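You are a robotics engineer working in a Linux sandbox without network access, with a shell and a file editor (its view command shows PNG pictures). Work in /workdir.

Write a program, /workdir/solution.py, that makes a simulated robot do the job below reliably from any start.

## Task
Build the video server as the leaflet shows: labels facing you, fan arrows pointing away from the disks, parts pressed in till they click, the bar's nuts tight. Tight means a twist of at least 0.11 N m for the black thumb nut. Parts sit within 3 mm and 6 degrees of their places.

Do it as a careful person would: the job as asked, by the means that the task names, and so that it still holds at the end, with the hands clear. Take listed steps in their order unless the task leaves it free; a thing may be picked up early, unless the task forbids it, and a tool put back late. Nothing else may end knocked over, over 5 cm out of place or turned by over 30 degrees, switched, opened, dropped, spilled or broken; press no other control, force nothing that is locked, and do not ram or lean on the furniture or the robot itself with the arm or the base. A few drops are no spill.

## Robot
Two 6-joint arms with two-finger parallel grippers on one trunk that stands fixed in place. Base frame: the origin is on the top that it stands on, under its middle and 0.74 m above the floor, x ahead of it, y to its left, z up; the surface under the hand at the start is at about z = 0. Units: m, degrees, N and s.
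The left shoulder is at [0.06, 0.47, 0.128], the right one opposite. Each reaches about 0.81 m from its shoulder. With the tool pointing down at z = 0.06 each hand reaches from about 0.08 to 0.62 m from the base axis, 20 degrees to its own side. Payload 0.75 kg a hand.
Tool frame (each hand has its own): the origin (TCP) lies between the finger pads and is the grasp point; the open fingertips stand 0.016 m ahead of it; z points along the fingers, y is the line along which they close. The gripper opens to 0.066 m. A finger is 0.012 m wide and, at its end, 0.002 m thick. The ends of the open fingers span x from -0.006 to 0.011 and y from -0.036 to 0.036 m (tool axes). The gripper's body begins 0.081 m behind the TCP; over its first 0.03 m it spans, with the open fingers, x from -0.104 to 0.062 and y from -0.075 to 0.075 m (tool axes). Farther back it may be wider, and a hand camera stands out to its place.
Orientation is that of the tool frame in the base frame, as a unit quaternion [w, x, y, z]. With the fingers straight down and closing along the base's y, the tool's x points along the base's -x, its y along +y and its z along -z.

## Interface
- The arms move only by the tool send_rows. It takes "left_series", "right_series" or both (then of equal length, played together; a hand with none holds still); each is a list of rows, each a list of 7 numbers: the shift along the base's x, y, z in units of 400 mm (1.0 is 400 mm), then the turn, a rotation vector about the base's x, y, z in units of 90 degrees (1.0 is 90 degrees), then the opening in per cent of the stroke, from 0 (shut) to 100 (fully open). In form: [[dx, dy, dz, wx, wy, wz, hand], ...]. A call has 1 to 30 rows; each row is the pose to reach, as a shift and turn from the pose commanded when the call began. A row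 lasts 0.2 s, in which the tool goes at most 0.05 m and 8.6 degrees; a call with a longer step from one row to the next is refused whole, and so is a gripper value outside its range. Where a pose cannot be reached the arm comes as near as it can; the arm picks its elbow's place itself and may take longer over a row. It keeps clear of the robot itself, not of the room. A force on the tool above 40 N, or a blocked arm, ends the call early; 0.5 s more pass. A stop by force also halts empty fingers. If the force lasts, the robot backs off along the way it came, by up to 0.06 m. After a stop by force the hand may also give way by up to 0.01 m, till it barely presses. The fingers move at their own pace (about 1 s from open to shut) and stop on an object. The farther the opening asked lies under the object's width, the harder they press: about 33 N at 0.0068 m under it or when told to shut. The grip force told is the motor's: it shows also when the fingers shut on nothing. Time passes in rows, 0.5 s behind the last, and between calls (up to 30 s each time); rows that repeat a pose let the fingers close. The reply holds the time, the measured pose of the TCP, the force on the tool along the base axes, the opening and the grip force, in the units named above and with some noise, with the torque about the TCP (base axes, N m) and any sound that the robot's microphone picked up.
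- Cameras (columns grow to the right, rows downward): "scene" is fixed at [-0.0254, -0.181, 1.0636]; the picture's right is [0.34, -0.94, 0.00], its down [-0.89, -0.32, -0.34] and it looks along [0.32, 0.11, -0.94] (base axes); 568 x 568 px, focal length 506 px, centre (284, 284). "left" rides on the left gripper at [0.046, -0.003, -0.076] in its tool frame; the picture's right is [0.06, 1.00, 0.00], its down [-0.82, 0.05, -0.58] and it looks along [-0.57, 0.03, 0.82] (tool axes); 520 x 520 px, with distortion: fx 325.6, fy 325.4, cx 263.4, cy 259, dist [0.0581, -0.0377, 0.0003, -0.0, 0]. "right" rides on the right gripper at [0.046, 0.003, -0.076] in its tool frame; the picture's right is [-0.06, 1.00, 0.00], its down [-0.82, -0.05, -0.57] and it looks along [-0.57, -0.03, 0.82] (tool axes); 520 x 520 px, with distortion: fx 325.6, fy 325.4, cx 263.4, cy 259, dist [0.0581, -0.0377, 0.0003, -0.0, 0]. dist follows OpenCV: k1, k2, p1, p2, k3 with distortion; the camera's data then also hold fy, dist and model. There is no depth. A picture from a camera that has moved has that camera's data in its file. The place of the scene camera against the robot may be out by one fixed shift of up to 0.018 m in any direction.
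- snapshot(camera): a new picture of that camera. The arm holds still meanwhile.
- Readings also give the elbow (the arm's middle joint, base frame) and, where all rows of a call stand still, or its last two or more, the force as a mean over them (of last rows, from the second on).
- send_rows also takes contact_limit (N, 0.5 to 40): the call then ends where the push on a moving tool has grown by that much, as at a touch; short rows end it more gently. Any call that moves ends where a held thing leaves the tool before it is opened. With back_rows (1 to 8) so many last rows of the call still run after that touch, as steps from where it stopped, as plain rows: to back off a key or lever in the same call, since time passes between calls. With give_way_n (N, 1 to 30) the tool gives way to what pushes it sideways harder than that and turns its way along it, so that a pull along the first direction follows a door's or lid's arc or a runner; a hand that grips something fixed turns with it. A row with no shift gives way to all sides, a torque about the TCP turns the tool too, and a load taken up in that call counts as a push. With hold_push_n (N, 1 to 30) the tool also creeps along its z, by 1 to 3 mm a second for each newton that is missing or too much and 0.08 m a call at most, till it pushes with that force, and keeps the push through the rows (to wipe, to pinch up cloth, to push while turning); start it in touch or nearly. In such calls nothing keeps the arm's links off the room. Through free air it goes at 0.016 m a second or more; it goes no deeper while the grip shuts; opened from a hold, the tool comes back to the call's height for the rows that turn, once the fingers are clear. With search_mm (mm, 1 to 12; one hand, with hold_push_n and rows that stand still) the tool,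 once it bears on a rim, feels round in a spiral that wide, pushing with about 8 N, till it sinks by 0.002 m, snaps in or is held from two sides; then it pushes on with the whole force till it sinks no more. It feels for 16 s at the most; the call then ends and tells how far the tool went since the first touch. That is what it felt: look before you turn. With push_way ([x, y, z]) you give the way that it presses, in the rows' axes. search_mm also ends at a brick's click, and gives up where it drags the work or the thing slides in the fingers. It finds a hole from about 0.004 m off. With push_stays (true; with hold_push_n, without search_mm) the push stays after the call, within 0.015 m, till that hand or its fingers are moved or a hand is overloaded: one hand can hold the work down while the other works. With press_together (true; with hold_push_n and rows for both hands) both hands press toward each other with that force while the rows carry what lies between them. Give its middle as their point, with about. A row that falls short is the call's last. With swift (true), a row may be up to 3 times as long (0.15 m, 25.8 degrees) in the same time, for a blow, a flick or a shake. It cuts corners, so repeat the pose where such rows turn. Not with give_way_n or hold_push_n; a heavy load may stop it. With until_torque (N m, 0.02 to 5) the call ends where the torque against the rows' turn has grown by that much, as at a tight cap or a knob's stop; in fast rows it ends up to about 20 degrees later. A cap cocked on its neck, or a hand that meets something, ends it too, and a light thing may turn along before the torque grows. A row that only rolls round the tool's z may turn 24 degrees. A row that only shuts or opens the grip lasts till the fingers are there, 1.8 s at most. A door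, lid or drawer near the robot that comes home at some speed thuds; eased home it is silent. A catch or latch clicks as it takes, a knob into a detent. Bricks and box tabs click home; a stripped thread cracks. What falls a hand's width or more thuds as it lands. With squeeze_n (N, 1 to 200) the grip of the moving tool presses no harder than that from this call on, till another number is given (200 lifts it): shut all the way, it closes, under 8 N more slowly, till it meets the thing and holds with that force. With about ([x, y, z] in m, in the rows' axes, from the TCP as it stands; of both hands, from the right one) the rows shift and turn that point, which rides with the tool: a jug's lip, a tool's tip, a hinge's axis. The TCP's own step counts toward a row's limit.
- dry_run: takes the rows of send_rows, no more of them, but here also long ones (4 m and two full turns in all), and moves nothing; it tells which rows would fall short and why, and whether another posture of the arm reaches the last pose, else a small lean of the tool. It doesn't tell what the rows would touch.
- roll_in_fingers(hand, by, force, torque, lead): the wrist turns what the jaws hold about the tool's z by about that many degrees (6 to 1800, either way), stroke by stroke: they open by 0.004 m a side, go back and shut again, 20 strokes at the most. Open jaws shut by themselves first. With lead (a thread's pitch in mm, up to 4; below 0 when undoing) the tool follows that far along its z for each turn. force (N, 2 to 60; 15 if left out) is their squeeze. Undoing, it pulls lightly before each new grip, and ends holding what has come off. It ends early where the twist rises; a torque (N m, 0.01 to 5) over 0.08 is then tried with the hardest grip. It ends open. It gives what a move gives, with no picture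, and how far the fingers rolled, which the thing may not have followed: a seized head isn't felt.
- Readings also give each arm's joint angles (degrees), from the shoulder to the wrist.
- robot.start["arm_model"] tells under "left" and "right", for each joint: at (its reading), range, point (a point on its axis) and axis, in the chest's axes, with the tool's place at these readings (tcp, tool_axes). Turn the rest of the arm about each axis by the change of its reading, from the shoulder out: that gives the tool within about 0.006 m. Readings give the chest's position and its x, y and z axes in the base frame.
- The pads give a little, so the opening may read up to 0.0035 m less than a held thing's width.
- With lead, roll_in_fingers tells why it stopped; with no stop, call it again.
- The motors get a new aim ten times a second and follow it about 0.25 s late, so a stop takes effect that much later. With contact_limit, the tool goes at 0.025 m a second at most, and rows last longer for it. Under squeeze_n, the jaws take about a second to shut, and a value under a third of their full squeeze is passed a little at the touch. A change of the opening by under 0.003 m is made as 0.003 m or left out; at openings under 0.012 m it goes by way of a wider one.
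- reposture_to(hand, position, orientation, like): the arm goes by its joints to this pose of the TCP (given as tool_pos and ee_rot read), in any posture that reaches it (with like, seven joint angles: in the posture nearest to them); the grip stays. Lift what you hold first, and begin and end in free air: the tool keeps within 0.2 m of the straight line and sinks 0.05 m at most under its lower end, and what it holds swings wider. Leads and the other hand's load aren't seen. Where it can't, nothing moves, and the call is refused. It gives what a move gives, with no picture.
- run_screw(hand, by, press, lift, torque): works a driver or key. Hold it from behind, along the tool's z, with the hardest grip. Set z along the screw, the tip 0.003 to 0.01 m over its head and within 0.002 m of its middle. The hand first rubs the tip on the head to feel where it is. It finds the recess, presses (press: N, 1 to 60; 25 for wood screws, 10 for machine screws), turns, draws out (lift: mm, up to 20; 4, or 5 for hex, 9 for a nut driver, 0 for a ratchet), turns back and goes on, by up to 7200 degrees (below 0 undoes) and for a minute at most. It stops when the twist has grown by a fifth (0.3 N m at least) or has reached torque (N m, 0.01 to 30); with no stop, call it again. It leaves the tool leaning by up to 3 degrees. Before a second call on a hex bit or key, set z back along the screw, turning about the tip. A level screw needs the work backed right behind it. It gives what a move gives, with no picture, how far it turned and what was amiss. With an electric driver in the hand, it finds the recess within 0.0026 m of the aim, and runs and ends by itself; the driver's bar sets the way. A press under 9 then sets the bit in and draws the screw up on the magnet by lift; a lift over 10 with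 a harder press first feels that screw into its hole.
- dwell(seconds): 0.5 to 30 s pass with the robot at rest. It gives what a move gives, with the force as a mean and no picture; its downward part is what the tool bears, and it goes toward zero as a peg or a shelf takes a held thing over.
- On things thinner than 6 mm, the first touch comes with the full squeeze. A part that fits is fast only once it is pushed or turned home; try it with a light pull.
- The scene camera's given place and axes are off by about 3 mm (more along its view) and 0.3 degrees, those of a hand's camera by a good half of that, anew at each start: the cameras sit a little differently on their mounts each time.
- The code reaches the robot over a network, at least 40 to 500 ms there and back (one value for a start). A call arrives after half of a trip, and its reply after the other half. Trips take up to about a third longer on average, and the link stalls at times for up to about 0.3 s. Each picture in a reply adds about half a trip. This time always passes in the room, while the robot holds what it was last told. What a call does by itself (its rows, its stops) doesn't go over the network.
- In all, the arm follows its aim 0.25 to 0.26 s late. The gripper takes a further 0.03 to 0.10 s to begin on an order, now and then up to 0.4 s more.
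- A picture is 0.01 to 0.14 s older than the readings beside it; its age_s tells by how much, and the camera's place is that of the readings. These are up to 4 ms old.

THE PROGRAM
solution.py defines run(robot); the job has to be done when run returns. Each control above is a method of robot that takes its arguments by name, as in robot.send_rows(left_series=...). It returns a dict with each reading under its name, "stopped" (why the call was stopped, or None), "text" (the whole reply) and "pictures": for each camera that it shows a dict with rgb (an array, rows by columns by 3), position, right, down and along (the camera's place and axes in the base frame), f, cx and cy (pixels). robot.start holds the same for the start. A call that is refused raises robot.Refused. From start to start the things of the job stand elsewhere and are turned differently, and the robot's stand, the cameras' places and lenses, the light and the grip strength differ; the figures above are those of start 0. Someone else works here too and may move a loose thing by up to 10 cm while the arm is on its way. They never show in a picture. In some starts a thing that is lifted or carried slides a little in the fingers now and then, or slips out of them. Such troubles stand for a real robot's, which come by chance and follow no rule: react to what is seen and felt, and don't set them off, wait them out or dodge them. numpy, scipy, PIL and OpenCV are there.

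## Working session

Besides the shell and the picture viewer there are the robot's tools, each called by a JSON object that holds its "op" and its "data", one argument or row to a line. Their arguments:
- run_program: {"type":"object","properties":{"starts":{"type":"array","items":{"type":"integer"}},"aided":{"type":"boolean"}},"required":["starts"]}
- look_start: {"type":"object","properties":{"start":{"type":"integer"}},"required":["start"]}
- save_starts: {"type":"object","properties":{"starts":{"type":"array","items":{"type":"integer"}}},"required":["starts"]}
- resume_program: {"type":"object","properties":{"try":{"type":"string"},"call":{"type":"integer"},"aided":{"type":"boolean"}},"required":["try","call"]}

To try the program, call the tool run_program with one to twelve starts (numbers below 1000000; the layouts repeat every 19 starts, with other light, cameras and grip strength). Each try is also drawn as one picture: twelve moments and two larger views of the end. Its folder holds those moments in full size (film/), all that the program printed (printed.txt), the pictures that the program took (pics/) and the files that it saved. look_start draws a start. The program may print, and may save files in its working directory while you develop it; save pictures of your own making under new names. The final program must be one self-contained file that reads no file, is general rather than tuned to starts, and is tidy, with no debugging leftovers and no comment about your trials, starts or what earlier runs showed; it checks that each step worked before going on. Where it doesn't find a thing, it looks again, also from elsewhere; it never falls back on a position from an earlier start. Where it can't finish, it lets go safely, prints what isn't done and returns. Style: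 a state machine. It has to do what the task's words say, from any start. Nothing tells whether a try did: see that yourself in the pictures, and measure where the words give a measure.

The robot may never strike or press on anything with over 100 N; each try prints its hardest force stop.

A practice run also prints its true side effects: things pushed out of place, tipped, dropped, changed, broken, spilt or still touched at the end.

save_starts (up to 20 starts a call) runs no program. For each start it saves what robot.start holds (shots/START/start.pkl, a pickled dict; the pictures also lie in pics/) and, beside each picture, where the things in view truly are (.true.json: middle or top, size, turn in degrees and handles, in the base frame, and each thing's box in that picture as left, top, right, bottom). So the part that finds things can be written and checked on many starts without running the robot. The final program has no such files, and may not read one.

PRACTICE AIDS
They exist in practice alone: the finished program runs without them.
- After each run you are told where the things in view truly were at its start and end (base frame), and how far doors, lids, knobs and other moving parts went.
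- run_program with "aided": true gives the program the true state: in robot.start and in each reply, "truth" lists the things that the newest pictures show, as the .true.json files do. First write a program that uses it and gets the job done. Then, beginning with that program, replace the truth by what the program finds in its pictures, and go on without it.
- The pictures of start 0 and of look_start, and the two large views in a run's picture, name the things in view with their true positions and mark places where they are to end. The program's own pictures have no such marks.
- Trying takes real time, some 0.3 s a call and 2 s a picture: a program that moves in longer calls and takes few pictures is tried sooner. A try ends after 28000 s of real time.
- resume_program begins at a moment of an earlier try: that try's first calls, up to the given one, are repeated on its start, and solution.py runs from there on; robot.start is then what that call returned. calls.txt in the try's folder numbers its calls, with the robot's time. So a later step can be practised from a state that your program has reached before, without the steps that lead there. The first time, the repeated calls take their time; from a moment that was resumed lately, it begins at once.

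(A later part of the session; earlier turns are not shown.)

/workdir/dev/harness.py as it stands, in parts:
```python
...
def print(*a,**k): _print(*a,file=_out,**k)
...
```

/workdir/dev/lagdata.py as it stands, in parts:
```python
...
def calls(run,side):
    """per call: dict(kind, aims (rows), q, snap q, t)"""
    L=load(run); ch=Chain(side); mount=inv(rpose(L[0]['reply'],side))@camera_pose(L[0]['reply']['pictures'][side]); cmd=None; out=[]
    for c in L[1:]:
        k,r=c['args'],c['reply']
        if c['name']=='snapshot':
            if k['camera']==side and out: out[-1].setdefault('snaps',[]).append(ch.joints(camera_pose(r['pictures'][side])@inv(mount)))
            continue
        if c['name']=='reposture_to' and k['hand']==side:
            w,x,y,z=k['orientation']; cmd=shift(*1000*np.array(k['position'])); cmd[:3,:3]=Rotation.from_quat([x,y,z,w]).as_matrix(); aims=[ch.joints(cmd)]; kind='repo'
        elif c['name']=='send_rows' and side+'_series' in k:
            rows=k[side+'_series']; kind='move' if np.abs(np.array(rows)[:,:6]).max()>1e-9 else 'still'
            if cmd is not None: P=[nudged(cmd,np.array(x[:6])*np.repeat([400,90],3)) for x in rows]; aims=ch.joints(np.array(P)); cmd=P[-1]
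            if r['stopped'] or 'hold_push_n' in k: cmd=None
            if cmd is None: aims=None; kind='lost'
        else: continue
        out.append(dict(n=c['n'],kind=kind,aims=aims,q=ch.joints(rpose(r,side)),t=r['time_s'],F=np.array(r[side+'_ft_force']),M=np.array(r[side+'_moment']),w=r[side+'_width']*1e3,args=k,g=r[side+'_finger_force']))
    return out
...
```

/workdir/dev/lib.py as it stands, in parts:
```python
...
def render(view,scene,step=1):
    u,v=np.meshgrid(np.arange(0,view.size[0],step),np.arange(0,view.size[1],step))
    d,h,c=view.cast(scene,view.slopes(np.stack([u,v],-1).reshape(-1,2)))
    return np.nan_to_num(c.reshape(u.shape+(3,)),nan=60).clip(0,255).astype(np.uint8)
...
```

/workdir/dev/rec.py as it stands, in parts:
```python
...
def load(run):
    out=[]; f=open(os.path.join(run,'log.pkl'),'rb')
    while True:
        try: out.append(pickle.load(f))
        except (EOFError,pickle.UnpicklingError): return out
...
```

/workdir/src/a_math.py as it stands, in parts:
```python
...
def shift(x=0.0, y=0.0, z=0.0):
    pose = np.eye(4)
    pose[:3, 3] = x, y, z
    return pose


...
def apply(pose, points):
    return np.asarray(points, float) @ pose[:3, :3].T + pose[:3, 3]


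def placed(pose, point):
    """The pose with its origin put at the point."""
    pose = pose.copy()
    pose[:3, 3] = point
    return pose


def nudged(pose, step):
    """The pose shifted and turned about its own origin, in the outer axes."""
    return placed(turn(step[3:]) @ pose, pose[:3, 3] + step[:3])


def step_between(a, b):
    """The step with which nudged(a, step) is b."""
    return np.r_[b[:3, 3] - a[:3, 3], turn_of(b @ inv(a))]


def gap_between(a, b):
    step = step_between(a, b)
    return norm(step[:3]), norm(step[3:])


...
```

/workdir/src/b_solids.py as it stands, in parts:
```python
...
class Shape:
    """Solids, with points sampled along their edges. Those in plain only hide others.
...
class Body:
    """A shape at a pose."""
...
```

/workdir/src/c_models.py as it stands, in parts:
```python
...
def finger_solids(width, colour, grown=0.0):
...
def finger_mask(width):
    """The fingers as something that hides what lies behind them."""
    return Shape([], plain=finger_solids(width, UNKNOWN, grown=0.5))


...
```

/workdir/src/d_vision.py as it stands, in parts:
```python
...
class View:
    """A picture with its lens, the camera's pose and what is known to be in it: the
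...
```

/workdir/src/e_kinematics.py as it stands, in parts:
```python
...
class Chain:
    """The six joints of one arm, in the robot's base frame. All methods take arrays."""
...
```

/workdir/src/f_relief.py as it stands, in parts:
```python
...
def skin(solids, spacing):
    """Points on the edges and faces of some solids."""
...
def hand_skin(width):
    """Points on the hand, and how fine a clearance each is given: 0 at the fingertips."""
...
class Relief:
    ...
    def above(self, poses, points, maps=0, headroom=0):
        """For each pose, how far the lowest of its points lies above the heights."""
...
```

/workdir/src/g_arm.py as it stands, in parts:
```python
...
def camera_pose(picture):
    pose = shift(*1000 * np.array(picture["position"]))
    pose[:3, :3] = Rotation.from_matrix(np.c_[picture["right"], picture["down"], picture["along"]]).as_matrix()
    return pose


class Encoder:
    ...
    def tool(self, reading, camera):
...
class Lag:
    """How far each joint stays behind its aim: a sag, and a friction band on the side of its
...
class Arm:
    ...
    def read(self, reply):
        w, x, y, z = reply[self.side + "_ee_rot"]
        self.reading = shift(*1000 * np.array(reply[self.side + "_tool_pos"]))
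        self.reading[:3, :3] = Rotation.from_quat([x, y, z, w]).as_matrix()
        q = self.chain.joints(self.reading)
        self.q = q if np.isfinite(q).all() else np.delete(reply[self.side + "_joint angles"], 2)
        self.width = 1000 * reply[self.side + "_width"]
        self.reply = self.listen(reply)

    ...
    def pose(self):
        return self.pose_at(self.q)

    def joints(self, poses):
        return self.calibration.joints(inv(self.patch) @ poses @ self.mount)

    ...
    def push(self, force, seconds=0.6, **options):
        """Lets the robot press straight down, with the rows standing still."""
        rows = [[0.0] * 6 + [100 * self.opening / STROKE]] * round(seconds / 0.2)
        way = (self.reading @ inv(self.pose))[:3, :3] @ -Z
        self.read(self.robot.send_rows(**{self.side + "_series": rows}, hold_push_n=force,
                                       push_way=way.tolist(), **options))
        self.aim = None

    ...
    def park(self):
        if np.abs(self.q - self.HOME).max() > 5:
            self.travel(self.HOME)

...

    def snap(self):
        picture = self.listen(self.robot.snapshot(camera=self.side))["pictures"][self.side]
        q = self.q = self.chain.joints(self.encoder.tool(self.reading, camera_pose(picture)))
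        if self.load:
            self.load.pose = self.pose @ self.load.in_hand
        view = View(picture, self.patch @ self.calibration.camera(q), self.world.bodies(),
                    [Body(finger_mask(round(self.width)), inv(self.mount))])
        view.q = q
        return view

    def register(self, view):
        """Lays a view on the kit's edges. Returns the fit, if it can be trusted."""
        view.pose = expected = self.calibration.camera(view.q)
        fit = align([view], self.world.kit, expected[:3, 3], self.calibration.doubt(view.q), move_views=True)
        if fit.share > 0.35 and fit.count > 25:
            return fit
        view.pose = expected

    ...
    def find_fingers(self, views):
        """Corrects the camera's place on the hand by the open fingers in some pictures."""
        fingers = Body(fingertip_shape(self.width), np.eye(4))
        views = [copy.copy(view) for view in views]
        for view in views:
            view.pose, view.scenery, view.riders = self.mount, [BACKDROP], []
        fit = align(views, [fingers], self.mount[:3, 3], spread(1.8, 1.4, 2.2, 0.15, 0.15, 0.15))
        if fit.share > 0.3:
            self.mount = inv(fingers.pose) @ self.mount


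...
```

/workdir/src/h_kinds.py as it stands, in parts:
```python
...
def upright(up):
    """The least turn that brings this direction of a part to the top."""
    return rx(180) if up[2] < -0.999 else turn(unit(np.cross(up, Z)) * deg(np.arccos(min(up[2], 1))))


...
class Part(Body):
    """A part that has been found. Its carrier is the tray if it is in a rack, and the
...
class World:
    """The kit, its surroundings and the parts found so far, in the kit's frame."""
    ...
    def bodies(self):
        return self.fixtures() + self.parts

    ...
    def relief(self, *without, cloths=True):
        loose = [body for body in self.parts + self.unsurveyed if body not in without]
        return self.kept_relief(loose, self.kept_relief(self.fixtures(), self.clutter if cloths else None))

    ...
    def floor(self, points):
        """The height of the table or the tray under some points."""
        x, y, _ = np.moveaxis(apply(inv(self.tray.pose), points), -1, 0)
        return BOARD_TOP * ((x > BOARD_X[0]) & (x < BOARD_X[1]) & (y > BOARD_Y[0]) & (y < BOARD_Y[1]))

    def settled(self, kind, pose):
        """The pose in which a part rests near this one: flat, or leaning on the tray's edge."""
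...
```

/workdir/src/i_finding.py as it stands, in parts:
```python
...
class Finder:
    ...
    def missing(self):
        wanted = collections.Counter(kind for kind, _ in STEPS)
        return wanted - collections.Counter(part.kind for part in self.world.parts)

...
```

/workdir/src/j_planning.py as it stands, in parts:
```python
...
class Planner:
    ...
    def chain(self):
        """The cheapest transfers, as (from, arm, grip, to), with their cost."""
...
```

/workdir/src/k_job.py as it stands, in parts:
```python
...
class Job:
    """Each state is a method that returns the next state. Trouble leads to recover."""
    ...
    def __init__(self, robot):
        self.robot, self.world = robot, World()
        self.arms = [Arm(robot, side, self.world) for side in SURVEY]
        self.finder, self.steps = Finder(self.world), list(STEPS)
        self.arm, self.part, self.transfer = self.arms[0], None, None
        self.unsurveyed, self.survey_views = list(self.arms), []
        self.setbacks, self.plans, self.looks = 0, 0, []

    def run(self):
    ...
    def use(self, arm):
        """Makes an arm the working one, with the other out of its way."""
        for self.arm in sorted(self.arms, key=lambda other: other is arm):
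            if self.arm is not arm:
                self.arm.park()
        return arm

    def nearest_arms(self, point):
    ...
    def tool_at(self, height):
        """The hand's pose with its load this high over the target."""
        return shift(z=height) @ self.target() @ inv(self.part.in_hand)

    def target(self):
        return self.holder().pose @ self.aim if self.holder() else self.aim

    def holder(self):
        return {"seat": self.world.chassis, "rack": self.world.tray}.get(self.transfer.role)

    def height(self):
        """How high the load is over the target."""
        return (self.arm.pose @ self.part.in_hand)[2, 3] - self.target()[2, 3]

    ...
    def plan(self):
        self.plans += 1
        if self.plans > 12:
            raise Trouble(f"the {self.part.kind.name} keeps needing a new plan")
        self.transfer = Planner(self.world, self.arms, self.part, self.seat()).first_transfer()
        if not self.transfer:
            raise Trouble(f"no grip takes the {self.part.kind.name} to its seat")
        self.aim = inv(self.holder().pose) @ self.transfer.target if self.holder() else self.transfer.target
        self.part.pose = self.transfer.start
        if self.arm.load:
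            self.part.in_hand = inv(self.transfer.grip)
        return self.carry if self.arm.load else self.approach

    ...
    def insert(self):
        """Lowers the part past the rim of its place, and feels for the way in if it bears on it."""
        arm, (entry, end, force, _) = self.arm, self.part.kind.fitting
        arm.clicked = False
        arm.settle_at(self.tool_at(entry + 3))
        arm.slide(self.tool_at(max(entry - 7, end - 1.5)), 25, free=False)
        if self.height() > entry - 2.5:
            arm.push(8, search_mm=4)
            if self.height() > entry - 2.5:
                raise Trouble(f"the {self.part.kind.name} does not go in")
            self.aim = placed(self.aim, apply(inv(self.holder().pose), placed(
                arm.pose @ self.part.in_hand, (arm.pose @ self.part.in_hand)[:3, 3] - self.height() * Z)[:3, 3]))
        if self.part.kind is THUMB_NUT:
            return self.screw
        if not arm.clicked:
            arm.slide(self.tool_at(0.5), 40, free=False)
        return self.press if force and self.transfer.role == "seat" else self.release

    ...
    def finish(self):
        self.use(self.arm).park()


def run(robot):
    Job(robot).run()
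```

```bash
cd /workdir; cat src/e_kinematics.py; for f in harness lib rec fake plan_test; do echo "#### $f"; cat dev/$f.py; done; cat /tmp/ftest.py /tmp/par.sh
```

```text
# ----------------------------------------------------------------------------
# An arm's kinematics, and its calibration against the kit
# ----------------------------------------------------------------------------

def spin(axis, angles):
    """Rotation matrices about a main axis, for any array of angles."""
    c, s = np.cos(rad(angles)), np.sin(rad(angles))
    i, j = (axis + 1) % 3, (axis + 2) % 3
    matrices = np.zeros(np.shape(angles) + (3, 3))
    matrices[..., axis, axis] = 1
    matrices[..., i, i], matrices[..., j, j], matrices[..., j, i], matrices[..., i, j] = c, c, s, -s
    return matrices


class Chain:
    """The six joints of one arm, in the robot's base frame. All methods take arrays."""

    UPPER, FORE, HAND, CRANK = 305.85, 300.0, 199.7, 11.227
    LOW, HIGH = np.array([-175, -104, 2, -175, 10, -175.0]), np.array([175, 70, 178, 175, 126, 175.0])
    TO_TOOL = ry(90)[:3, :3]

    def __init__(self, side):
        self.sign = 1 if side == "right" else -1
        self.shoulder = np.array([60.0, -470.0 * self.sign, 128.0])

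    def links(self, q):
        """The tool's pose, and a point and the direction of each joint's axis."""
        q, sign = np.moveaxis(q, -1, 0), self.sign
        waist = spin(2, sign * q[0])
        upper, fore = waist @ spin(1, q[1] + self.CRANK - 90), waist @ spin(1, q[1] + q[2] - 90)
        rolled = fore @ spin(0, sign * q[3])
        hand = rolled @ spin(1, q[4]) @ spin(0, sign * q[5])
        elbow = self.shoulder + self.UPPER * upper[..., 0]
        wrist = elbow + self.FORE * fore[..., 0]
        pose = np.zeros(q.shape[1:] + (4, 4))
        pose[..., :3, :3], pose[..., :3, 3], pose[..., 3, 3] = hand @ self.TO_TOOL, wrist + self.HAND * hand[..., 0], 1
        shoulder = np.broadcast_to(self.shoulder, elbow.shape)
        points = np.stack([shoulder, shoulder, elbow, wrist, wrist, wrist], -2)
        axes = np.stack([sign * waist[..., 2], waist[..., 1], waist[..., 1],
                         sign * fore[..., 0], rolled[..., 1], sign * hand[..., 0]], -2)
        return pose, points, axes

    def tool(self, q):
        return self.links(q)[0]

    def jacobian(self, q, point):
        """The step of a frame at this point of the hand for a degree of each joint."""
        _, points, axes = self.links(q)
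        return np.c_[rad(np.cross(axes, point - points)), axes].T

    def joints(self, pose):
        """Joint angles for a tool pose; not a number where it is out of reach."""
        wrist = pose[..., :3, 3] - self.HAND * pose[..., :3, 2] - self.shoulder
        heading = deg(np.arctan2(wrist[..., 1], wrist[..., 0]))
        cosine = ((wrist ** 2).sum(-1) - self.UPPER ** 2 - self.FORE ** 2) / (2 * self.UPPER * self.FORE)
        bend = np.arccos(np.where(np.abs(cosine) <= 1, cosine, np.nan))
        rise = np.arctan2(wrist[..., 2], np.hypot(wrist[..., 0], wrist[..., 1]))
        rise = rise + np.arctan2(self.FORE * np.sin(bend), self.UPPER + self.FORE * np.cos(bend))
        lean, bend = 90 - deg(rise) - self.CRANK, deg(bend) + self.CRANK
        fore = spin(2, heading) @ spin(1, lean + bend - 90)
        m = np.swapaxes(fore, -1, -2) @ pose[..., :3, :3] @ self.TO_TOOL.T
        roll, twist = deg(np.arctan2(m[..., 1, 0], -m[..., 2, 0])), deg(np.arctan2(m[..., 0, 1], m[..., 0, 2]))
        return np.stack([self.sign * heading, lean, bend, self.sign * roll,
                         deg(np.arccos(np.clip(m[..., 0, 0], -1, 1))), self.sign * twist], -1)


class Calibration:
    """Where an arm truly is: its base in the kit's frame, the offsets of its joints and
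    the place of its camera, fitted to all sightings of the kit."""

    PRIOR = spread(40, 40, 2, 0.3, 0.3, 5, *[2.0] * 6, 2, 2, 2, 0.3, 0.3, 0.3)
    SCATTER = spread(0.25, 0.25, 0.25, 0.06, 0.06, 0.06)

    def __init__(self, chain, base, mount):
        self.chain, self.first_base, self.first_mount = chain, base, mount
        self.sightings, self.covariance = [], self.PRIOR
        self.take(np.zeros(18))

    def take(self, values):
        self.values, self.offsets = values, values[6:12]
        self.base, self.mount = nudged(self.first_base, values[:6]), nudged(self.first_mount, values[12:])

    def camera(self, q):
        return self.base @ self.chain.tool(q + self.offsets) @ self.mount

    def joints(self, camera):
        return self.chain.joints(inv(self.base) @ camera @ inv(self.mount)) - self.offsets

    def linearised(self, q):
        """The camera's pose, and its steps for changes of the fitted values."""
        hand, points, axes = self.chain.links(q + self.offsets)
        hand, points, axes = self.base @ hand, apply(self.base, points), axes @ self.base[:3, :3].T
        pose = hand @ self.mount
        jacobian = np.zeros((6, 18))
        points, axes = np.vstack([np.tile(self.base[:3, 3], (3, 1)), points]), np.vstack([np.eye(3), axes])
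        jacobian[:3, :3], jacobian[:3, 12:15], jacobian[3:, 15:] = np.eye(3), hand[:3, :3], hand[:3, :3]
        jacobian[:3, 3:12], jacobian[3:, 3:12] = rad(np.cross(axes, pose[:3, 3] - points)).T, axes.T
        return pose, jacobian

    def doubt(self, q):
        jacobian = self.linearised(q)[1]
        return jacobian @ self.covariance @ jacobian.T + self.SCATTER

    def add(self, q, camera, information):
        self.sightings.append((q, camera, information @ inv(np.eye(6) + self.SCATTER @ information)))
        for k in range(3 if len(self.sightings) < 15 else 1):
            stiffness = inv(self.PRIOR)
            pull = -stiffness @ self.values
            for q, camera, information in self.sightings:
                pose, jacobian = self.linearised(q)
                miss = step_between(pose, camera)
                if k or len(self.sightings) >= 15:
                    information = information / (1 + miss @ information @ miss / 40)
                stiffness += jacobian.T @ information @ jacobian
                pull += jacobian.T @ information @ miss
            self.covariance = inv(stiffness)
            self.take(self.values + self.covariance @ pull)


#### harness
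import sys,time,pickle,traceback; sys.path.insert(0,'/workdir/dev')
exec(open('/workdir/dev/lib.py').read())
from rec import Rec
_out=open('out.txt','w',buffering=1); _print=print
def print(*a,**k): _print(*a,file=_out,**k)
def extra(r): return [l for l in r['text'].split('\n') if not l.startswith(('left_','right_','chest','time_s','left joints','right joints'))]
_n=[0]
def shot(view,name,bodies=None,**k):
    _n[0]+=1; cv2.imwrite('o%03d_%s.jpg'%(_n[0],name),overlay(view,view.scene(bodies or []),bodies or view.scenery,label=name,**k),[1,90])
def guarded(f):
    def run(robot):
        try: f(Rec(robot))
        except Exception: print(traceback.format_exc()); _print('EXC',traceback.format_exc()[-300:])
    return run
def truth(start=None):
    """true parts in the kit frame: list of (name, centre, yaw, tilt)"""
    import json,glob
    if start is None: start=int(os.getcwd().split('start')[-1]) if 'start' in os.getcwd() else 1
    T=[]
    for f in glob.glob(f'/workdir/shots/{start%19}/pics/*.true.json'):
        for t in json.load(open(f))['things']:
            c=np.array(t['centre'])*1e3
            if not any(n==t['name'] and norm(c-d)<3 for n,d,*_ in T): T.append((t['name'],c,t.get('yaw'),t.get('tilt')))
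    o=[c for n,c,*_ in T if n=='disk clamp bar'][0]-[10,205,20]; o[2]=0
    return [(n,c-o,y,t) for n,c,y,t in T]
#### lib
import glob as _g
for _f in sorted(_g.glob('/workdir/src/*.py')): exec(compile(open(_f).read(),_f,'exec'))
np.set_printoptions(suppress=True,precision=2,linewidth=170)
def render(view,scene,step=1):
    u,v=np.meshgrid(np.arange(0,view.size[0],step),np.arange(0,view.size[1],step))
    d,h,c=view.cast(scene,view.slopes(np.stack([u,v],-1).reshape(-1,2)))
    return np.nan_to_num(c.reshape(u.shape+(3,)),nan=60).clip(0,255).astype(np.uint8)
def overlay(view,scene,bodies=None,scale=2,crop=None,gamma=0.6,label=None):
    im=cv2.resize(view.rgb,None,fx=scale,fy=scale,interpolation=cv2.INTER_CUBIC); im=np.ascontiguousarray((255*(im/255.)**gamma).astype(np.uint8)[...,::-1])
    e=Edges(view,scene,scene if bodies is None else bodies,np.zeros(3),most=4000)
    if e.count:
        l=e.likeness_at(np.zeros((1,6)))[:,0]
        for p,a in zip(view.project(e.points),l): cv2.circle(im,tuple((((p+.5)*scale-.5)*8).astype(int)),7,(0,255,255) if a>0.55 else (0,0,255),-1,cv2.LINE_AA,3)
    if crop is not None:
        c,h=crop; c=view.project(np.array(c,float)); im=cv2.getRectSubPix(im,(int(2*h*scale),)*2,tuple(((c+.5)*scale-.5).tolist()))
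    im=np.ascontiguousarray(im[::-1,::-1])
    if label: cv2.putText(im,str(label),(2,14),0,.5,(255,0,255))
    return im
def sheet(ims,cols,path='/workdir/v/a.png'):
    ims=list(ims)
    while len(ims)%cols: ims.append(np.zeros_like(ims[0]))
    cv2.imwrite(path,np.vstack([np.hstack(ims[i:i+cols]) for i in range(0,len(ims),cols)]))
#### rec
import pickle,time,cv2,os,numpy as np
class Rec:
    """Wraps the robot and logs every call."""
    def __init__(s,robot):
        s.r=robot; s.Refused=robot.Refused; s.start=robot.start; s.n=0; s.note=None
        s.f=open('log.pkl','wb'); s.save('start',{},robot.start,0)
    def save(s,name,k,r,dt):
        d=dict(r); d['pictures']={c:{a:b for a,b in p.items() if a!='rgb'} for c,p in r.get('pictures',{}).items()}
        for c,p in r.get('pictures',{}).items(): d['pictures'][c]['png']=cv2.imencode('.png',p['rgb'])[1]
        pickle.dump(dict(n=s.n,name=name,args=k,reply=d,dt=dt,note=s.note),s.f); s.f.flush()
    def __getattr__(s,name):
        def call(**k):
            t=time.time(); r=getattr(s.r,name)(**k)
            if name!='dry_run': s.n+=1
            s.save(name,k,r,time.time()-t); return r
        return call
def load(run):
    out=[]; f=open(os.path.join(run,'log.pkl'),'rb')
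    while True:
        try: out.append(pickle.load(f))
        except (EOFError,pickle.UnpicklingError): return out
def rgb(p): return cv2.imdecode(p['png'],1)
#### fake
"""A crude stand-in for the robot (kinematics and rendered pictures), to catch plain bugs."""
import pickle
class Fake:
    class Refused(Exception): pass
    def __init__(s,start=0,kit=(285,-20),bodies=None):
        s.start=pickle.load(open(f'/workdir/shots/{start}/start.pkl','rb')); s.last=dict(s.start); s.t=0; s.base=shift(-kit[0],-kit[1],0); s.cmd={}; s.mount={}; s.w={}
        s.bodies=bodies if bodies is not None else [Body(KIT,np.eye(4)),Body(LEAFLET,LEAFLET_PLACE)]
        for side in ('left','right'):
            w,x,y,z=s.start[side+'_ee_rot']; T=shift(*1000*np.array(s.start[side+'_tool_pos'])); T[:3,:3]=Rotation.from_quat([x,y,z,w]).as_matrix()
            s.cmd[side]=T; s.mount[side]=inv(T)@camera_pose(s.start['pictures'][side]); s.w[side]=66.
    def reply(s):
        r=dict(s.last,pictures={},stopped=None,text='',time_s=round(s.t,1))
        for side,T in s.cmd.items():
            x,y,z,w=Rotation.from_matrix(T[:3,:3]).as_quat(); r[side+'_tool_pos']=list(T[:3,3]/1000); r[side+'_ee_rot']=[w,x,y,z]; r[side+'_width']=s.w[side]/1000
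        return r
    def send_rows(s,**k):
        for side in s.cmd:
            rows=k.get(side+'_series')
            if not rows: continue
            assert len(rows)<=30
            P=[s.cmd[side]]+[nudged(s.cmd[side],np.array(r[:6])*np.repeat([400,90],3)) for r in rows]
            for a,b in zip(P,P[1:]): g=gap_between(a,b); assert g[0]<50 and g[1]<(24 if g[0]<1e-6 else 8.6),g
            s.cmd[side]=P[-1]; s.w[side]=rows[-1][6]*.66; s.t+=.2*len(rows)+.6
        return s.reply()
    def reposture_to(s,hand,position,orientation):
        w,x,y,z=orientation; T=shift(*1000*np.array(position)); T[:3,:3]=Rotation.from_quat([x,y,z,w]).as_matrix(); s.cmd[hand]=T; s.t+=.85; return s.reply()
    def snapshot(s,camera):
        p=dict(s.start['pictures'][camera]); C=s.cmd[camera]@s.mount[camera]
        p.update(position=list(C[:3,3]/1000),right=list(C[:3,0]),down=list(C[:3,1]),along=list(C[:3,2]))
        v=View(p,s.base@C); p['rgb']=cv2.GaussianBlur(render(v,s.bodies+[Body(Shape(finger_solids(s.w[camera],BLACK)),s.base@s.cmd[camera])]),(0,0),.7); s.t+=.3
        return dict(pictures={camera:p},stopped=None,text='')
    def roll_in_fingers(s,**k): return dict(s.reply(),text='tight')
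#### plan_test
"""Plans the whole job offline on the true layouts (twin orientation and pin direction at random)."""
import sys,time
exec(open('/workdir/dev/surveys.py').read()); exec(open('/workdir/dev/fake.py').read())
def kit_of(s):
    import json
    for f in glob.glob(f'/workdir/shots/{s%19}/pics/*.true.json'):
        for t in json.load(open(f))['things']:
            if t['name']=='disk clamp bar': return np.array(t['centre'][:2])*1e3-[10,205]
KINDS={k.name:k for k,_ in STEPS}
def true_world(s,rng):
    w=World(); w.unsurveyed=[]; o=kit_of(s); w.stand.pose=shift(-o[0],-o[1],0)
    for n,c,y,t in truth(s):
        k=KINDS.get(n.replace(' drive','').replace('black ',''))
        if k is None: continue
        if k.racks and k is not PUSH_PIN:
            r=min(k.racks,key=lambda r:norm(r[:3,3]-c)); w.parts.append(Part(k,r.copy(),w.tray)); continue
        if k is PUSH_PIN: A=rz(y+180*rng.integers(2))@upright(X)
        elif t<45: A=rz(y+90)
        elif k is CASE_FAN: A=rz(y)@upright(-Y)@ry(90*rng.integers(4))
        else: A=rz(y+90+180*rng.integers(2))@upright(X)
        w.parts.append(Part(k,w.settled(k,placed(A,c))))
    return w
if __name__=='__main__':
  rng=np.random.default_rng(int(sys.argv[1]))
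  for s in [int(a) for a in sys.argv[2:]] or range(19):
    w=true_world(s,rng); R=Fake(s,kit_of(s),[]); arms=[Arm(R,side,w) for side in ('right','left')]; out=[]; t0=time.process_time()
    for kind,seat in STEPS:
        parts=sorted(w.loose(kind),key=lambda p:norm(p.pose[:3,3]-seat[:3,3])); txt=''
        if not parts: continue
        part=parts[0]
        for k in range(5):
            T=Planner(w,arms,part,seat).first_transfer()
            if T is None: txt+='**NONE%s'%part.pose[:3,3].round(); break
            a,b=T.start@T.grip,T.target@T.grip; q=T.arm.joints(np.array([a,b]))
            txt+='%s%d:%d/%d b%d/%d c%.0f%s'%(T.arm.side[0],T.width,deg(np.arccos(-a[2,2]*.99999)),deg(np.arccos(-b[2,2]*.99999)),*(q[:,2]-11),T.cost,'' if T.role=='seat' else '>(%d,%d) '%tuple(T.target[:2,3])); part.pose=T.target; part.carrier=None
            if T.role=='seat': break
        part.pose=seat; part.carrier=w.chassis
        if not kind.racks or kind is PUSH_PIN or '**' in txt or '>' in txt or T.cost>5: out.append(kind.name.split()[-1 if 'disk' not in kind.name and 'mod' not in kind.name else 0]+' '+txt)
    print(s,'%.1fs'%(time.process_time()-t0),' | '.join(out))
import sys,os
os.makedirs('/tmp/w/x_start%s'%sys.argv[2],exist_ok=True); os.chdir('/tmp/w/x_start%s'%sys.argv[2])
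exec(open(sys.argv[1]).read()); exec(open('/workdir/dev/fake.py').read())
run(Fake(int(sys.argv[2]),kit=eval(sys.argv[3])))
#!/bin/bash
# usage: par.sh script "args1" "args2"
python $1 $2 > /tmp/par1.txt 2>&1 & python $1 $3 > /tmp/par2.txt 2>&1; wait; cat /tmp/par1.txt /tmp/par2.txt
```

```bash
cd /workdir; cat dev/surveys.py; python - <<'E'
import sys; sys.path.insert(0,'dev')
from rec import *
L=load('runs/011_start1')
import collections
for e in L:
    r=e['reply']
    if r.get('stopped') or 'heard' in r or 'search_mm' in e['args']:
        print(e['n'],e['name'],{k:v for k,v in e['args'].items() if 'series' not in k},'| stopped:',r.get('stopped'),'| heard:',r.get('heard'))
print(L[-1]['reply']['text']); print(L[-1]['reply'].keys())
E
```

```text
import pickle,glob,json
exec(open('/workdir/dev/lib.py').read())
def truth(start):
    T=[]
    for f in glob.glob(f'/workdir/shots/{start%19}/pics/*.true.json'):
        for t in json.load(open(f))['things']:
            c=np.array(t['centre'])*1e3
            if not any(n==t['name'] and norm(c-d)<3 for n,d,*_ in T): T.append((t['name'],c,t.get('yaw'),t.get('tilt')))
    o=[c for n,c,*_ in T if n=='disk clamp bar'][0]-[10,205,20]; o[2]=0
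    return [(n,c-o,y,t) for n,c,y,t in T]
RUNS={int(p.split('start')[1].split('/')[0]):p for p in sorted(glob.glob('/workdir/runs/00[79]_start*/survey.pkl'))}
def views_of(start,scenery):
    d=pickle.load(open(RUNS[start],'rb')); V=[]
    for side in d:
        for v in d[side]['views']:
            p=dict(rgb=cv2.imdecode(v['png'],1),f=v['f'][0],fy=v['f'][1],cx=v['c'][0],cy=v['c'][1],dist=v['lens'])
            V.append(View(p,v['pose'],scenery,[Body(finger_mask(66),inv(d[side]['mount']))])); V[-1].side=side
    return V,d
76 send_rows {'until_torque': 0.16} | stopped: stopped in row 15 (left hand): the torque grew by the amount asked; the commanded pose is now the measured one | heard: None
82 send_rows {'until_torque': 0.16} | stopped: stopped in row 3 (left hand): the torque grew by the amount asked; the commanded pose is now the measured one | heard: None
90 send_rows {'until_torque': 0.16} | stopped: stopped in row 3 (left hand): the torque grew by the amount asked; the commanded pose is now the measured one | heard: None
taken
dict_keys(['stopped', 'text', 'taken', 'truth', 'pictures'])
```

View /workdir/start0/pics/000_scene.png

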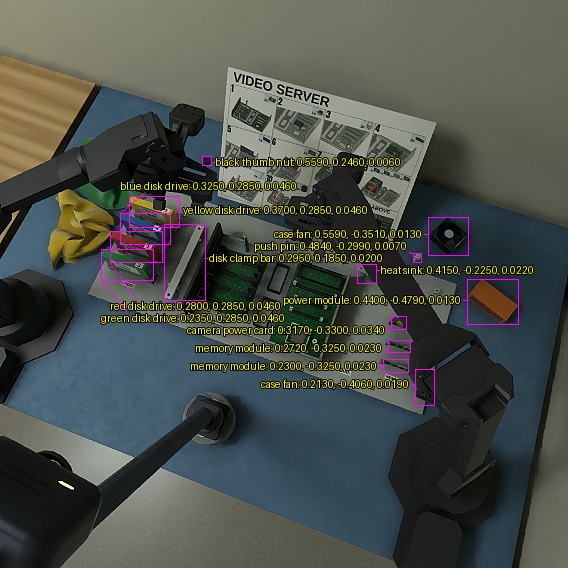

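```bash
cd /workdir; python - <<'E'
s=open('src/k_job.py').read()
s=s.replace("self.arm, self.part, self.transfer = self.arms[0], None, None","self.arm, self.part, self.transfer, self.place = self.arms[0], None, None, None")
s=s.replace('''        for self.arm in sorted(self.arms, key=lambda other: other is arm):
            if self.arm is not arm:
                self.arm.park()
        return arm
''','''        if arm is not self.arm or not self.survey_views:
            self.arm = self.arms[arm is self.arms[0]]
            self.arm.park()
        self.arm = arm
        return arm
''')
s=s.replace("return self.holder().pose @ self.aim if self.holder() else self.aim","return self.holder().pose @ self.place if self.holder() else self.place")
s=s.replace("self.aim = inv(self.holder().pose) @ self.transfer.target if","self.place = inv(self.holder().pose) @ self.transfer.target if")
s=s.replace('''            self.aim = placed(self.aim, apply(inv(self.holder().pose), placed(
                arm.pose @ self.part.in_hand, (arm.pose @ self.part.in_hand)[:3, 3] - self.height() * Z)[:3, 3]))
''','''            self.part.in_hand = inv(arm.pose) @ shift(z=self.height()) @ self.target()
''')
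s=s.replace('''            for view in views:
                arm.register(view)
''','''            for view in views:
                view.riders = arm.riders()
                arm.register(view)
''')
s=s.replace("self.use(self.arm).park()","self.arm.park()")
open('src/k_job.py','w').write(s)
s=open('src/g_arm.py').read()
s=s.replace('''    def snap(self):
''','''    def riders(self):
        return [Body(finger_mask(round(self.width)), inv(self.mount))]

    def snap(self):
''')
s=s.replace('''self.world.bodies(),
                    [Body(finger_mask(round(self.width)), inv(self.mount))])''','''self.world.bodies(), self.riders())''')
open('src/g_arm.py','w').write(s)
E
cat > dev/fake.py <<'E'
"""A crude stand-in for the robot (kinematics, lag, grasping, rendered pictures), to catch plain bugs."""
import pickle,json,glob,time
KINDS={k.name:k for k,_ in STEPS}
def true_things(start):
    T=[]
    for f in glob.glob(f'/workdir/shots/{start%19}/pics/*.true.json'):
        for t in json.load(open(f))['things']:
            c=np.array(t['centre'])*1e3
            if not any(n==t['name'] and norm(c-d)<3 for n,d,*_ in T): T.append((t['name'],c,t.get('yaw'),t.get('tilt')))
    o=[c for n,c,*_ in T if n=='disk clamp bar'][0]-[10,205,20]; o[2]=0
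    return o,[(n,c-o,y,t) for n,c,y,t in T]
def true_world(s,rng,fill=True):
    w=World(); w.unsurveyed=[]; o,T=true_things(s); w.stand.pose=shift(-o[0],-o[1],0)
    try: w.leaflet.pose=pickle.load(open(f'/tmp/leaflet{s%19}.pkl','rb'))
    except Exception: w.leaflet.pose=shift(215,10,0)
    for n,c,y,t in T:
        k=KINDS.get(n.replace(' drive','').replace('black ',''))
        if k is None: continue
        if k.racks and k is not PUSH_PIN:
            r=min(k.racks,key=lambda r:norm(r[:3,3]-c)); w.parts.append(Part(k,r@k.twins[rng.integers(len(k.twins))],w.tray)); continue
        if k is PUSH_PIN: A=rz(y+180*rng.integers(2))@upright(X)
        elif t<45: A=rz(y+90)@(rx(180) if k is POWER_MODULE and rng.random()<.5 else np.eye(4))
        elif k is CASE_FAN: A=rz(y)@upright(-Y)@ry(90*rng.integers(4))
        else: A=rz(y+90+180*rng.integers(2))@upright(X)
        w.parts.append(Part(k,w.settled(k,placed(A,c))))
    if fill:
        for k,n in (collections.Counter(k for k,_ in STEPS)-collections.Counter(p.kind for p in w.parts)).items():
            for _ in range(n):
                while True:
                    if k.racks and k is not PUSH_PIN:
                        P=k.racks[rng.integers(len(k.racks))]
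                        if all(norm(P[:3,3]-p.pose[:3,3])>20 for p in w.parts): w.parts.append(Part(k,P.copy(),w.tray)); break
                        continue
                    c=np.array([rng.uniform(100,170),rng.uniform(-350,-170) if k is not THUMB_NUT else rng.uniform(170,350),0])
                    if w.relief().height(c[0:1],c[1:2],5)[0]<=18: w.parts.append(Part(k,w.settled(k,placed(rz(rng.uniform(0,360))@upright(X if k is PUSH_PIN else -Y if k is CASE_FAN else Z),c)))); break
    return w
class Fake:
    class Refused(Exception): pass
    def __init__(s,start=0,log=print):
        s.rng=rng=np.random.default_rng(start); s.log=log
        s.start=pickle.load(open(f'/workdir/shots/{start%19}/start.pkl','rb')); s.t=0; s.world=true_world(start,rng); s.base=s.world.stand.pose; s.cpu=0
        s.A={}
        for side in ('left','right'):
            w,x,y,z=s.start[side+'_ee_rot']; T=shift(*1000*np.array(s.start[side+'_tool_pos'])); T[:3,:3]=Rotation.from_quat([x,y,z,w]).as_matrix()
            a=s.A[side]=type('A',(),{})(); a.chain=Chain(side); a.q=a.chain.joints(T); a.lag=Lag(a.chain); a.cmd=a.chain.tool(a.lag.aim(a.q)); a.mount=inv(T)@camera_pose(s.start['pictures'][side]); a.w=66.
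            a.off=rng.normal(size=6)*1.3; a.held=None; a.side=side
        s.turned={}; s.done=set(); s.heard=None
    def true(s,a): return s.base@a.chain.tool(a.q+a.off)
    def reply(s,stopped=None):
        r=dict(pictures={},stopped=stopped,text='',time_s=round(s.t,1))
        if s.heard: r['heard']=s.heard; s.heard=None
        for side,a in s.A.items():
            T=a.chain.tool(a.q); x,y,z,w=Rotation.from_matrix(T[:3,:3]).as_quat(); r[side+'_tool_pos']=list(T[:3,3]/1000); r[side+'_ee_rot']=[w,x,y,z]; r[side+'_width']=(a.w-.6*(a.held is not None))/1000
            r[side+'_joint angles']=list(np.insert(a.q,2,0)); r[side+'_ft_force']=[0,0,0]
        return r
    def seat_of(s,p):
        for i,(k,seat) in enumerate(STEPS):
            if k is p.kind and norm(seat[:2,3]-p.pose[:2,3])<4 and p.pose[2,3]<seat[2,3]+k.fitting.entry+1: return i,seat
        for r in p.kind.racks:
            if norm(r[:2,3]-p.pose[:2,3])<4 and p.pose[2,3]<r[2,3]+p.kind.fitting.entry+1: return None,r
        return None,None
    def go(s,a,cmd,extra=0):
        aim=a.chain.joints(cmd); assert np.isfinite(aim).all(),'unreachable'
        if ((aim<a.chain.LOW-1.5)|(aim>a.chain.HIGH+1.5)).any(): s.log('   FAKE: joint limit',a.side,aim.round())
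        a.cmd=cmd; a.lag.weight=a.held.kind.weight if a.held else 0
        mid=2*aim-a.lag.aim(aim); mid=aim-(a.lag.aim(mid)-mid); band=np.abs(a.lag.aim(mid,np.ones(6))-a.lag.aim(mid))*(1+.15*s.rng.normal(size=6))
        q0=a.q; a.q=np.clip(a.q,mid-band,mid+band); p=a.held
        if p:
            if p.kind is THUMB_NUT and p in s.turned:
                s.turned[p]+=(a.q[5]-q0[5])*a.chain.sign; p.pose=placed(p.pose,np.r_[p.pose[:2,3],110-4.7*min(s.turned[p]/2100,1)]); return
            p.pose=s.true(a)@a.rel; i,seat=s.seat_of(p)
            depth=(seat[2,3]+p.kind.fitting.end*(i is not None)-p.pose[2,3]) if seat is not None else (s.world.floor(apply(p.pose,p.kind.skin))-apply(p.pose,p.kind.skin)[:,2]).max()
            if depth>0:
                a.q=a.chain.joints(shift(z=depth)@a.chain.tool(a.q)); p.pose=s.true(a)@a.rel
                if i is not None and p.kind is THUMB_NUT: s.turned[p]=0; s.log('   FAKE: nut on stud, off',(p.pose[:2,3]-seat[:2,3]).round(1)); p.pose=placed(np.eye(4),np.r_[seat[:2,3],110]); s.done.add(i)
                if i is not None and p.kind.fitting.force and depth*1.5+extra>.6*p.kind.fitting.force and i not in s.done: s.heard='snap'; s.done.add(i)
        if s.rng.random()<.5:
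            R=s.world.relief(*([p] if p else [])); pts,_=hand_skin(round(a.w)); g=R.above(s.true(a)[None],pts)[0]
            if g<-1 and not (a.w<30 and abs(s.true(a)[2,3]-100)<15): s.log('   FAKE: hand in something by %.1f at'%-g,s.true(a)[:3,3].round())
    def fingers(s,a,want):
        T=s.true(a)
        if a.held and want>a.w+.5:
            p=a.held; a.held=None; i,seat=s.seat_of(p)
            if p in s.turned: pass
            elif seat is not None:
                best=min((seat@t for t in p.kind.alike),key=lambda P:gap_between(P,p.pose)[1]); g=gap_between(best,p.pose)
                s.log('   FAKE: %s let go %s off %.1f mm %.1f deg'%(p.kind.name,'in seat' if i is not None else 'in rack',*g),'' if i is None or i in s.done or not p.kind.fitting.force else 'NOT CLICKED'); p.pose=best if g[1]<20 else p.pose
                if i is not None: s.done.add(i)
            else:
                P=s.world.settled(p.kind,p.pose); s.log('   FAKE: %s put down, moves %.1f mm %.1f deg'%(p.kind.name,*gap_between(P,p.pose))); p.pose=P
        if not a.held and want<a.w:
            for p in s.world.parts:
                l=apply(inv(T)@p.pose,skin(p.shape.solids,2)) if norm(p.pose[:3,3]-T[:3,3])<110 else np.zeros((0,3))
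                l=l[(np.abs(l[:,0]-3.8)<5+.3*(16-l[:,2]))&(l[:,2]<16)&(l[:,2]>0)&(np.abs(l[:,1])<a.w/2+2)]
                if len(l) and np.ptp(l[:,1])>want:
                    a.w=min(np.ptp(l[:,1]),a.w); a.held=p; a.rel=shift(y=-(l[:,1].max()+l[:,1].min())/2)@inv(T)@p.pose; break
        if not a.held: a.w=want
    def send_rows(s,**k):
        t0=time.process_time(); stopped=None
        for side,a in s.A.items():
            rows=k.get(side+'_series')
            if not rows: continue
            assert len(rows)<=30 and all(0<=r[6]<=100 for r in rows); json.dumps(k)
            P=[a.cmd]+[nudged(a.cmd,np.array(r[:6])*np.repeat([400,90],3)) for r in rows]
            for u,v in zip(P,P[1:]): g=gap_between(u,v); assert g[0]<50 and g[1]<(24 if g[0]<1e-6 else 8.6),g
            for r,T in zip(rows,P[1:]):
                s.go(a,T); s.fingers(a,r[6]*.66); s.t+=.2
                if 'until_torque' in k and a.held and s.turned.get(a.held,0)>2100 and T is not P[1]: stopped='the torque grew'; a.cmd=a.chain.tool(a.q); break
            if 'hold_push_n' in k:
                for _ in range(30):
                    z=s.true(a)[2,3]; s.go(a,shift(z=-1.5)@a.cmd,k['hold_push_n'])
                    if s.true(a)[2,3]>z-.1 and _>3: break
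                s.t+=2
            s.t+=.6
        s.cpu+=time.process_time()-t0; return s.reply(stopped)
    def reposture_to(s,hand,position,orientation):
        w,x,y,z=orientation; T=shift(*1000*np.array(position)); T[:3,:3]=Rotation.from_quat([x,y,z,w]).as_matrix(); s.go(s.A[hand],T); s.t+=.85; return s.reply()
    def snapshot(s,camera):
        t0=time.process_time(); a=s.A[camera]; p=dict(s.start['pictures'][camera]); C=a.chain.tool(a.q)@a.mount
        p.update(position=list(C[:3,3]/1000),right=list(C[:3,0]),down=list(C[:3,1]),along=list(C[:3,2]))
        v=View(p,s.true(a)@a.mount); p['rgb']=cv2.GaussianBlur(render(v,s.world.bodies()+[Body(Shape(finger_solids(a.w,BLACK)),s.true(a))]),(0,0),.7); s.t+=.3
        s.cpu+=time.process_time()-t0; return dict(pictures={camera:p},stopped=None,text='')
E
cat > dev/devjob.py <<'E'
"""Logging round the Job."""
import resource
def instrument(job_class,clock,pictures=True):
    STATES='survey choose search examine plan approach grasp carry set_down insert press screw release check recover give_up finish'.split()
    def wrap_state(name):
        f=getattr(job_class,name)
        def g(self):
            c=time.process_time()
            try: return f(self)
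            finally:
                a=self.arm; p=self.part; txt=''
                if name in('survey','search'): txt='missing '+str({k.name:n for k,n in self.finder.missing().items()})+(' at %s'%self.finder.visited[-1][:2] if self.finder.visited else '')
                if name=='survey': txt+='\n'+'\n'.join('      %s %s up %s share %.2f ev %s'%(q.kind.name,q.pose[:3,3].round(1),q.pose[2,:3].round(2),q.share,q.evidence.round()) for q in self.world.parts)
                if name in('examine','approach') and p: txt='%s %s up %s share %.2f ev %s'%(p.kind.name,p.pose[:3,3].round(1),p.pose[2,:3].round(2),p.share,p.evidence.round())
                T=self.transfer
                if name=='plan' and T: q=T.arm.joints(np.array([T.start@T.grip,T.target@T.grip])); txt='%s %s w%.0f ->%s %s cost %.1f tilt %.0f/%.0f q %s'%(p.kind.name,T.arm.side,T.width,T.role,T.target[:3,3].round(),T.cost,*(deg(np.arccos(-(P@T.grip)[2,2]*.999999)) for P in (T.start,T.target)),q.round().astype(int).tolist())
                if name=='grasp': txt='width %.1f'%a.width+(' miss %s'%step_between(p.pose@T.grip,a.pose).round(1))
                if name=='carry' and a.load: txt='share %.2f in hand %s ev %s'%(p.share,step_between(inv(T.grip),p.in_hand).round(1),p.evidence.round())
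                if name in('insert','press','set_down') and a.load: txt='height %.1f miss %s clicked %s F %s'%(self.height(),step_between(self.tool_at(self.height()),a.pose).round(1),a.clicked,a.reply.get(a.side+'_ft_force'))
                if name!='choose': print('%4d %6.1f cpu %4.1f %s %-8s %s'%(getattr(self.robot,'n',0),clock(self),time.process_time()-c,a.side[0],name,txt))
        g.__name__=name; setattr(job_class,name,g)
    for n in STATES: wrap_state(n)
    move=World.move
    def moved(self,carrier,pose): print('      moved','chassis' if carrier is self.chassis else 'tray',step_between(carrier.pose,pose).round(1)); move(self,carrier,pose)
    World.move=moved
def rss(): return resource.getrusage(resource.RUSAGE_SELF).ru_maxrss/1024
E
cat > dev/fake_run.py <<'E'
import sys,time,traceback
exec(open('/workdir/dev/lib.py').read()); exec(open('/workdir/dev/fake.py').read()); exec(open('/workdir/dev/devjob.py').read())
instrument(Job,lambda j:j.robot.t)
for s in map(int,sys.argv[1:]):
    print('=== start',s); R=Fake(s); t0=time.process_time(); job=Job(R)
    try: job.run()
    except Exception: print(traceback.format_exc())
    print('=== end',s,'sim %.0f cpu %.0f rss %.0f done %d setbacks %d'%(R.t,time.process_time()-t0-R.cpu,rss(),len(R.done),job.setbacks))
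E
time python dev/fake_run.py 1 2>&1 | cut -c1-220 | head -120
```

```text
=== start 1
   0   50.8 cpu 10.8 l survey   missing {}
      memory module [ -13. -305.   23.] up [ 0. -0.  1.] share 1.00 ev [ 0. -2.]
      memory module [ -55.  -305.    22.7] up [0.01 0.   1.  ] share 0.86 ev [0. 0.]
      camera power card [  31.9 -309.9   34. ] up [0. 0. 1.] share 0.75 ev [13.  0.]
      red disk [ -5.  305.   46.3] up [-0.  0.  1.] share 0.84 ev [ 98. -27.]
      yellow disk [ 85.  305.   46.3] up [-0. -0.  1.] share 0.84 ev [ 37. -25.]
      green disk [-50.  305.   46.3] up [-0. -0.  1.] share 0.84 ev [ 56. -40.]
      blue disk [ 40.  305.   46.4] up [-0. -0.  1.] share 0.84 ev [ 37. -34.]
      disk clamp bar [ 10. 205.  20.] up [ 0. -0.  1.] share 0.84 ev [0.]
      power module [  66.  -363.9   21. ] up [ 1. -0.  0.] share 0.84 ev [   0. -132.    0. -152.]
      heat sink [ 130.  -204.8   22.2] up [ 0. -0.  1.] share 0.82 ev [0.]
      case fan [  35.  -204.9   38.1] up [-0.  0.  1.] share 0.83 ev [101.   0.   0. -54. -47. -95. -49. -49.]
      case fan [ -55.  -204.9   38.1] up [-0.  0.  1.] share 0.83 ev [126. -25.   0.   0. -12. -25. -25. -53.]
      thumb nut [-86.  346.9  14. ] up [-0. -0.  1.] share 0.84 ev [0.]
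      thumb nut [160. 304.  14.] up [-0.  0.  1.] share 0.84 ev [0.]
      push pin [ 222.  -257.9    6.6] up [1. 0. 0.] share 0.84 ev [0.]
      push pin [ 120.9 -130.9   14.5] up [ 1. -0.  0.] share 0.83 ev [0.]
   0   50.8 cpu  0.0 l plan     
Traceback (most recent call last):
  File "/workdir/dev/fake_run.py", line 6, in <module>
    try: job.run()
         ~~~~~~~^^
  File "/workdir/src/k_job.py", line 29, in run
    state = state()
  File "<string>", line 9, in g
  File "/workdir/src/k_job.py", line 158, in plan
    self.transfer = Planner(self.world, self.arms, self.part, self.seat()).first_transfer()
                    ~~~~~~~^^^^^^^^^^^^^^^^^^^^^^^^^^^^^^^^^^^^^^^^^^^^^^^
  File "/workdir/src/j_planning.py", line 46, in __init__
    self.add(part.pose @ self.kind.alike, "start", 70)
    ~~~~~~~~^^^^^^^^^^^^^^^^^^^^^^^^^^^^^^^^^^^^^^^^^^
  File "/workdir/src/j_planning.py", line 50, in add
    upward = np.einsum("nj,gjk->ngk", up @ poses[:, :3, :3], self.grips)
ValueError: operands could not be broadcast together with remapped shapes [original->remapped]: (2,3)->(2,newaxis,newaxis,3) (26,4,4)->(26,4,4) 

=== end 1 sim 51 cpu 9 rss 270 done 0 setbacks 0
real	0m11.501s
user	0m10.990s
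sys	0m0.441s
```

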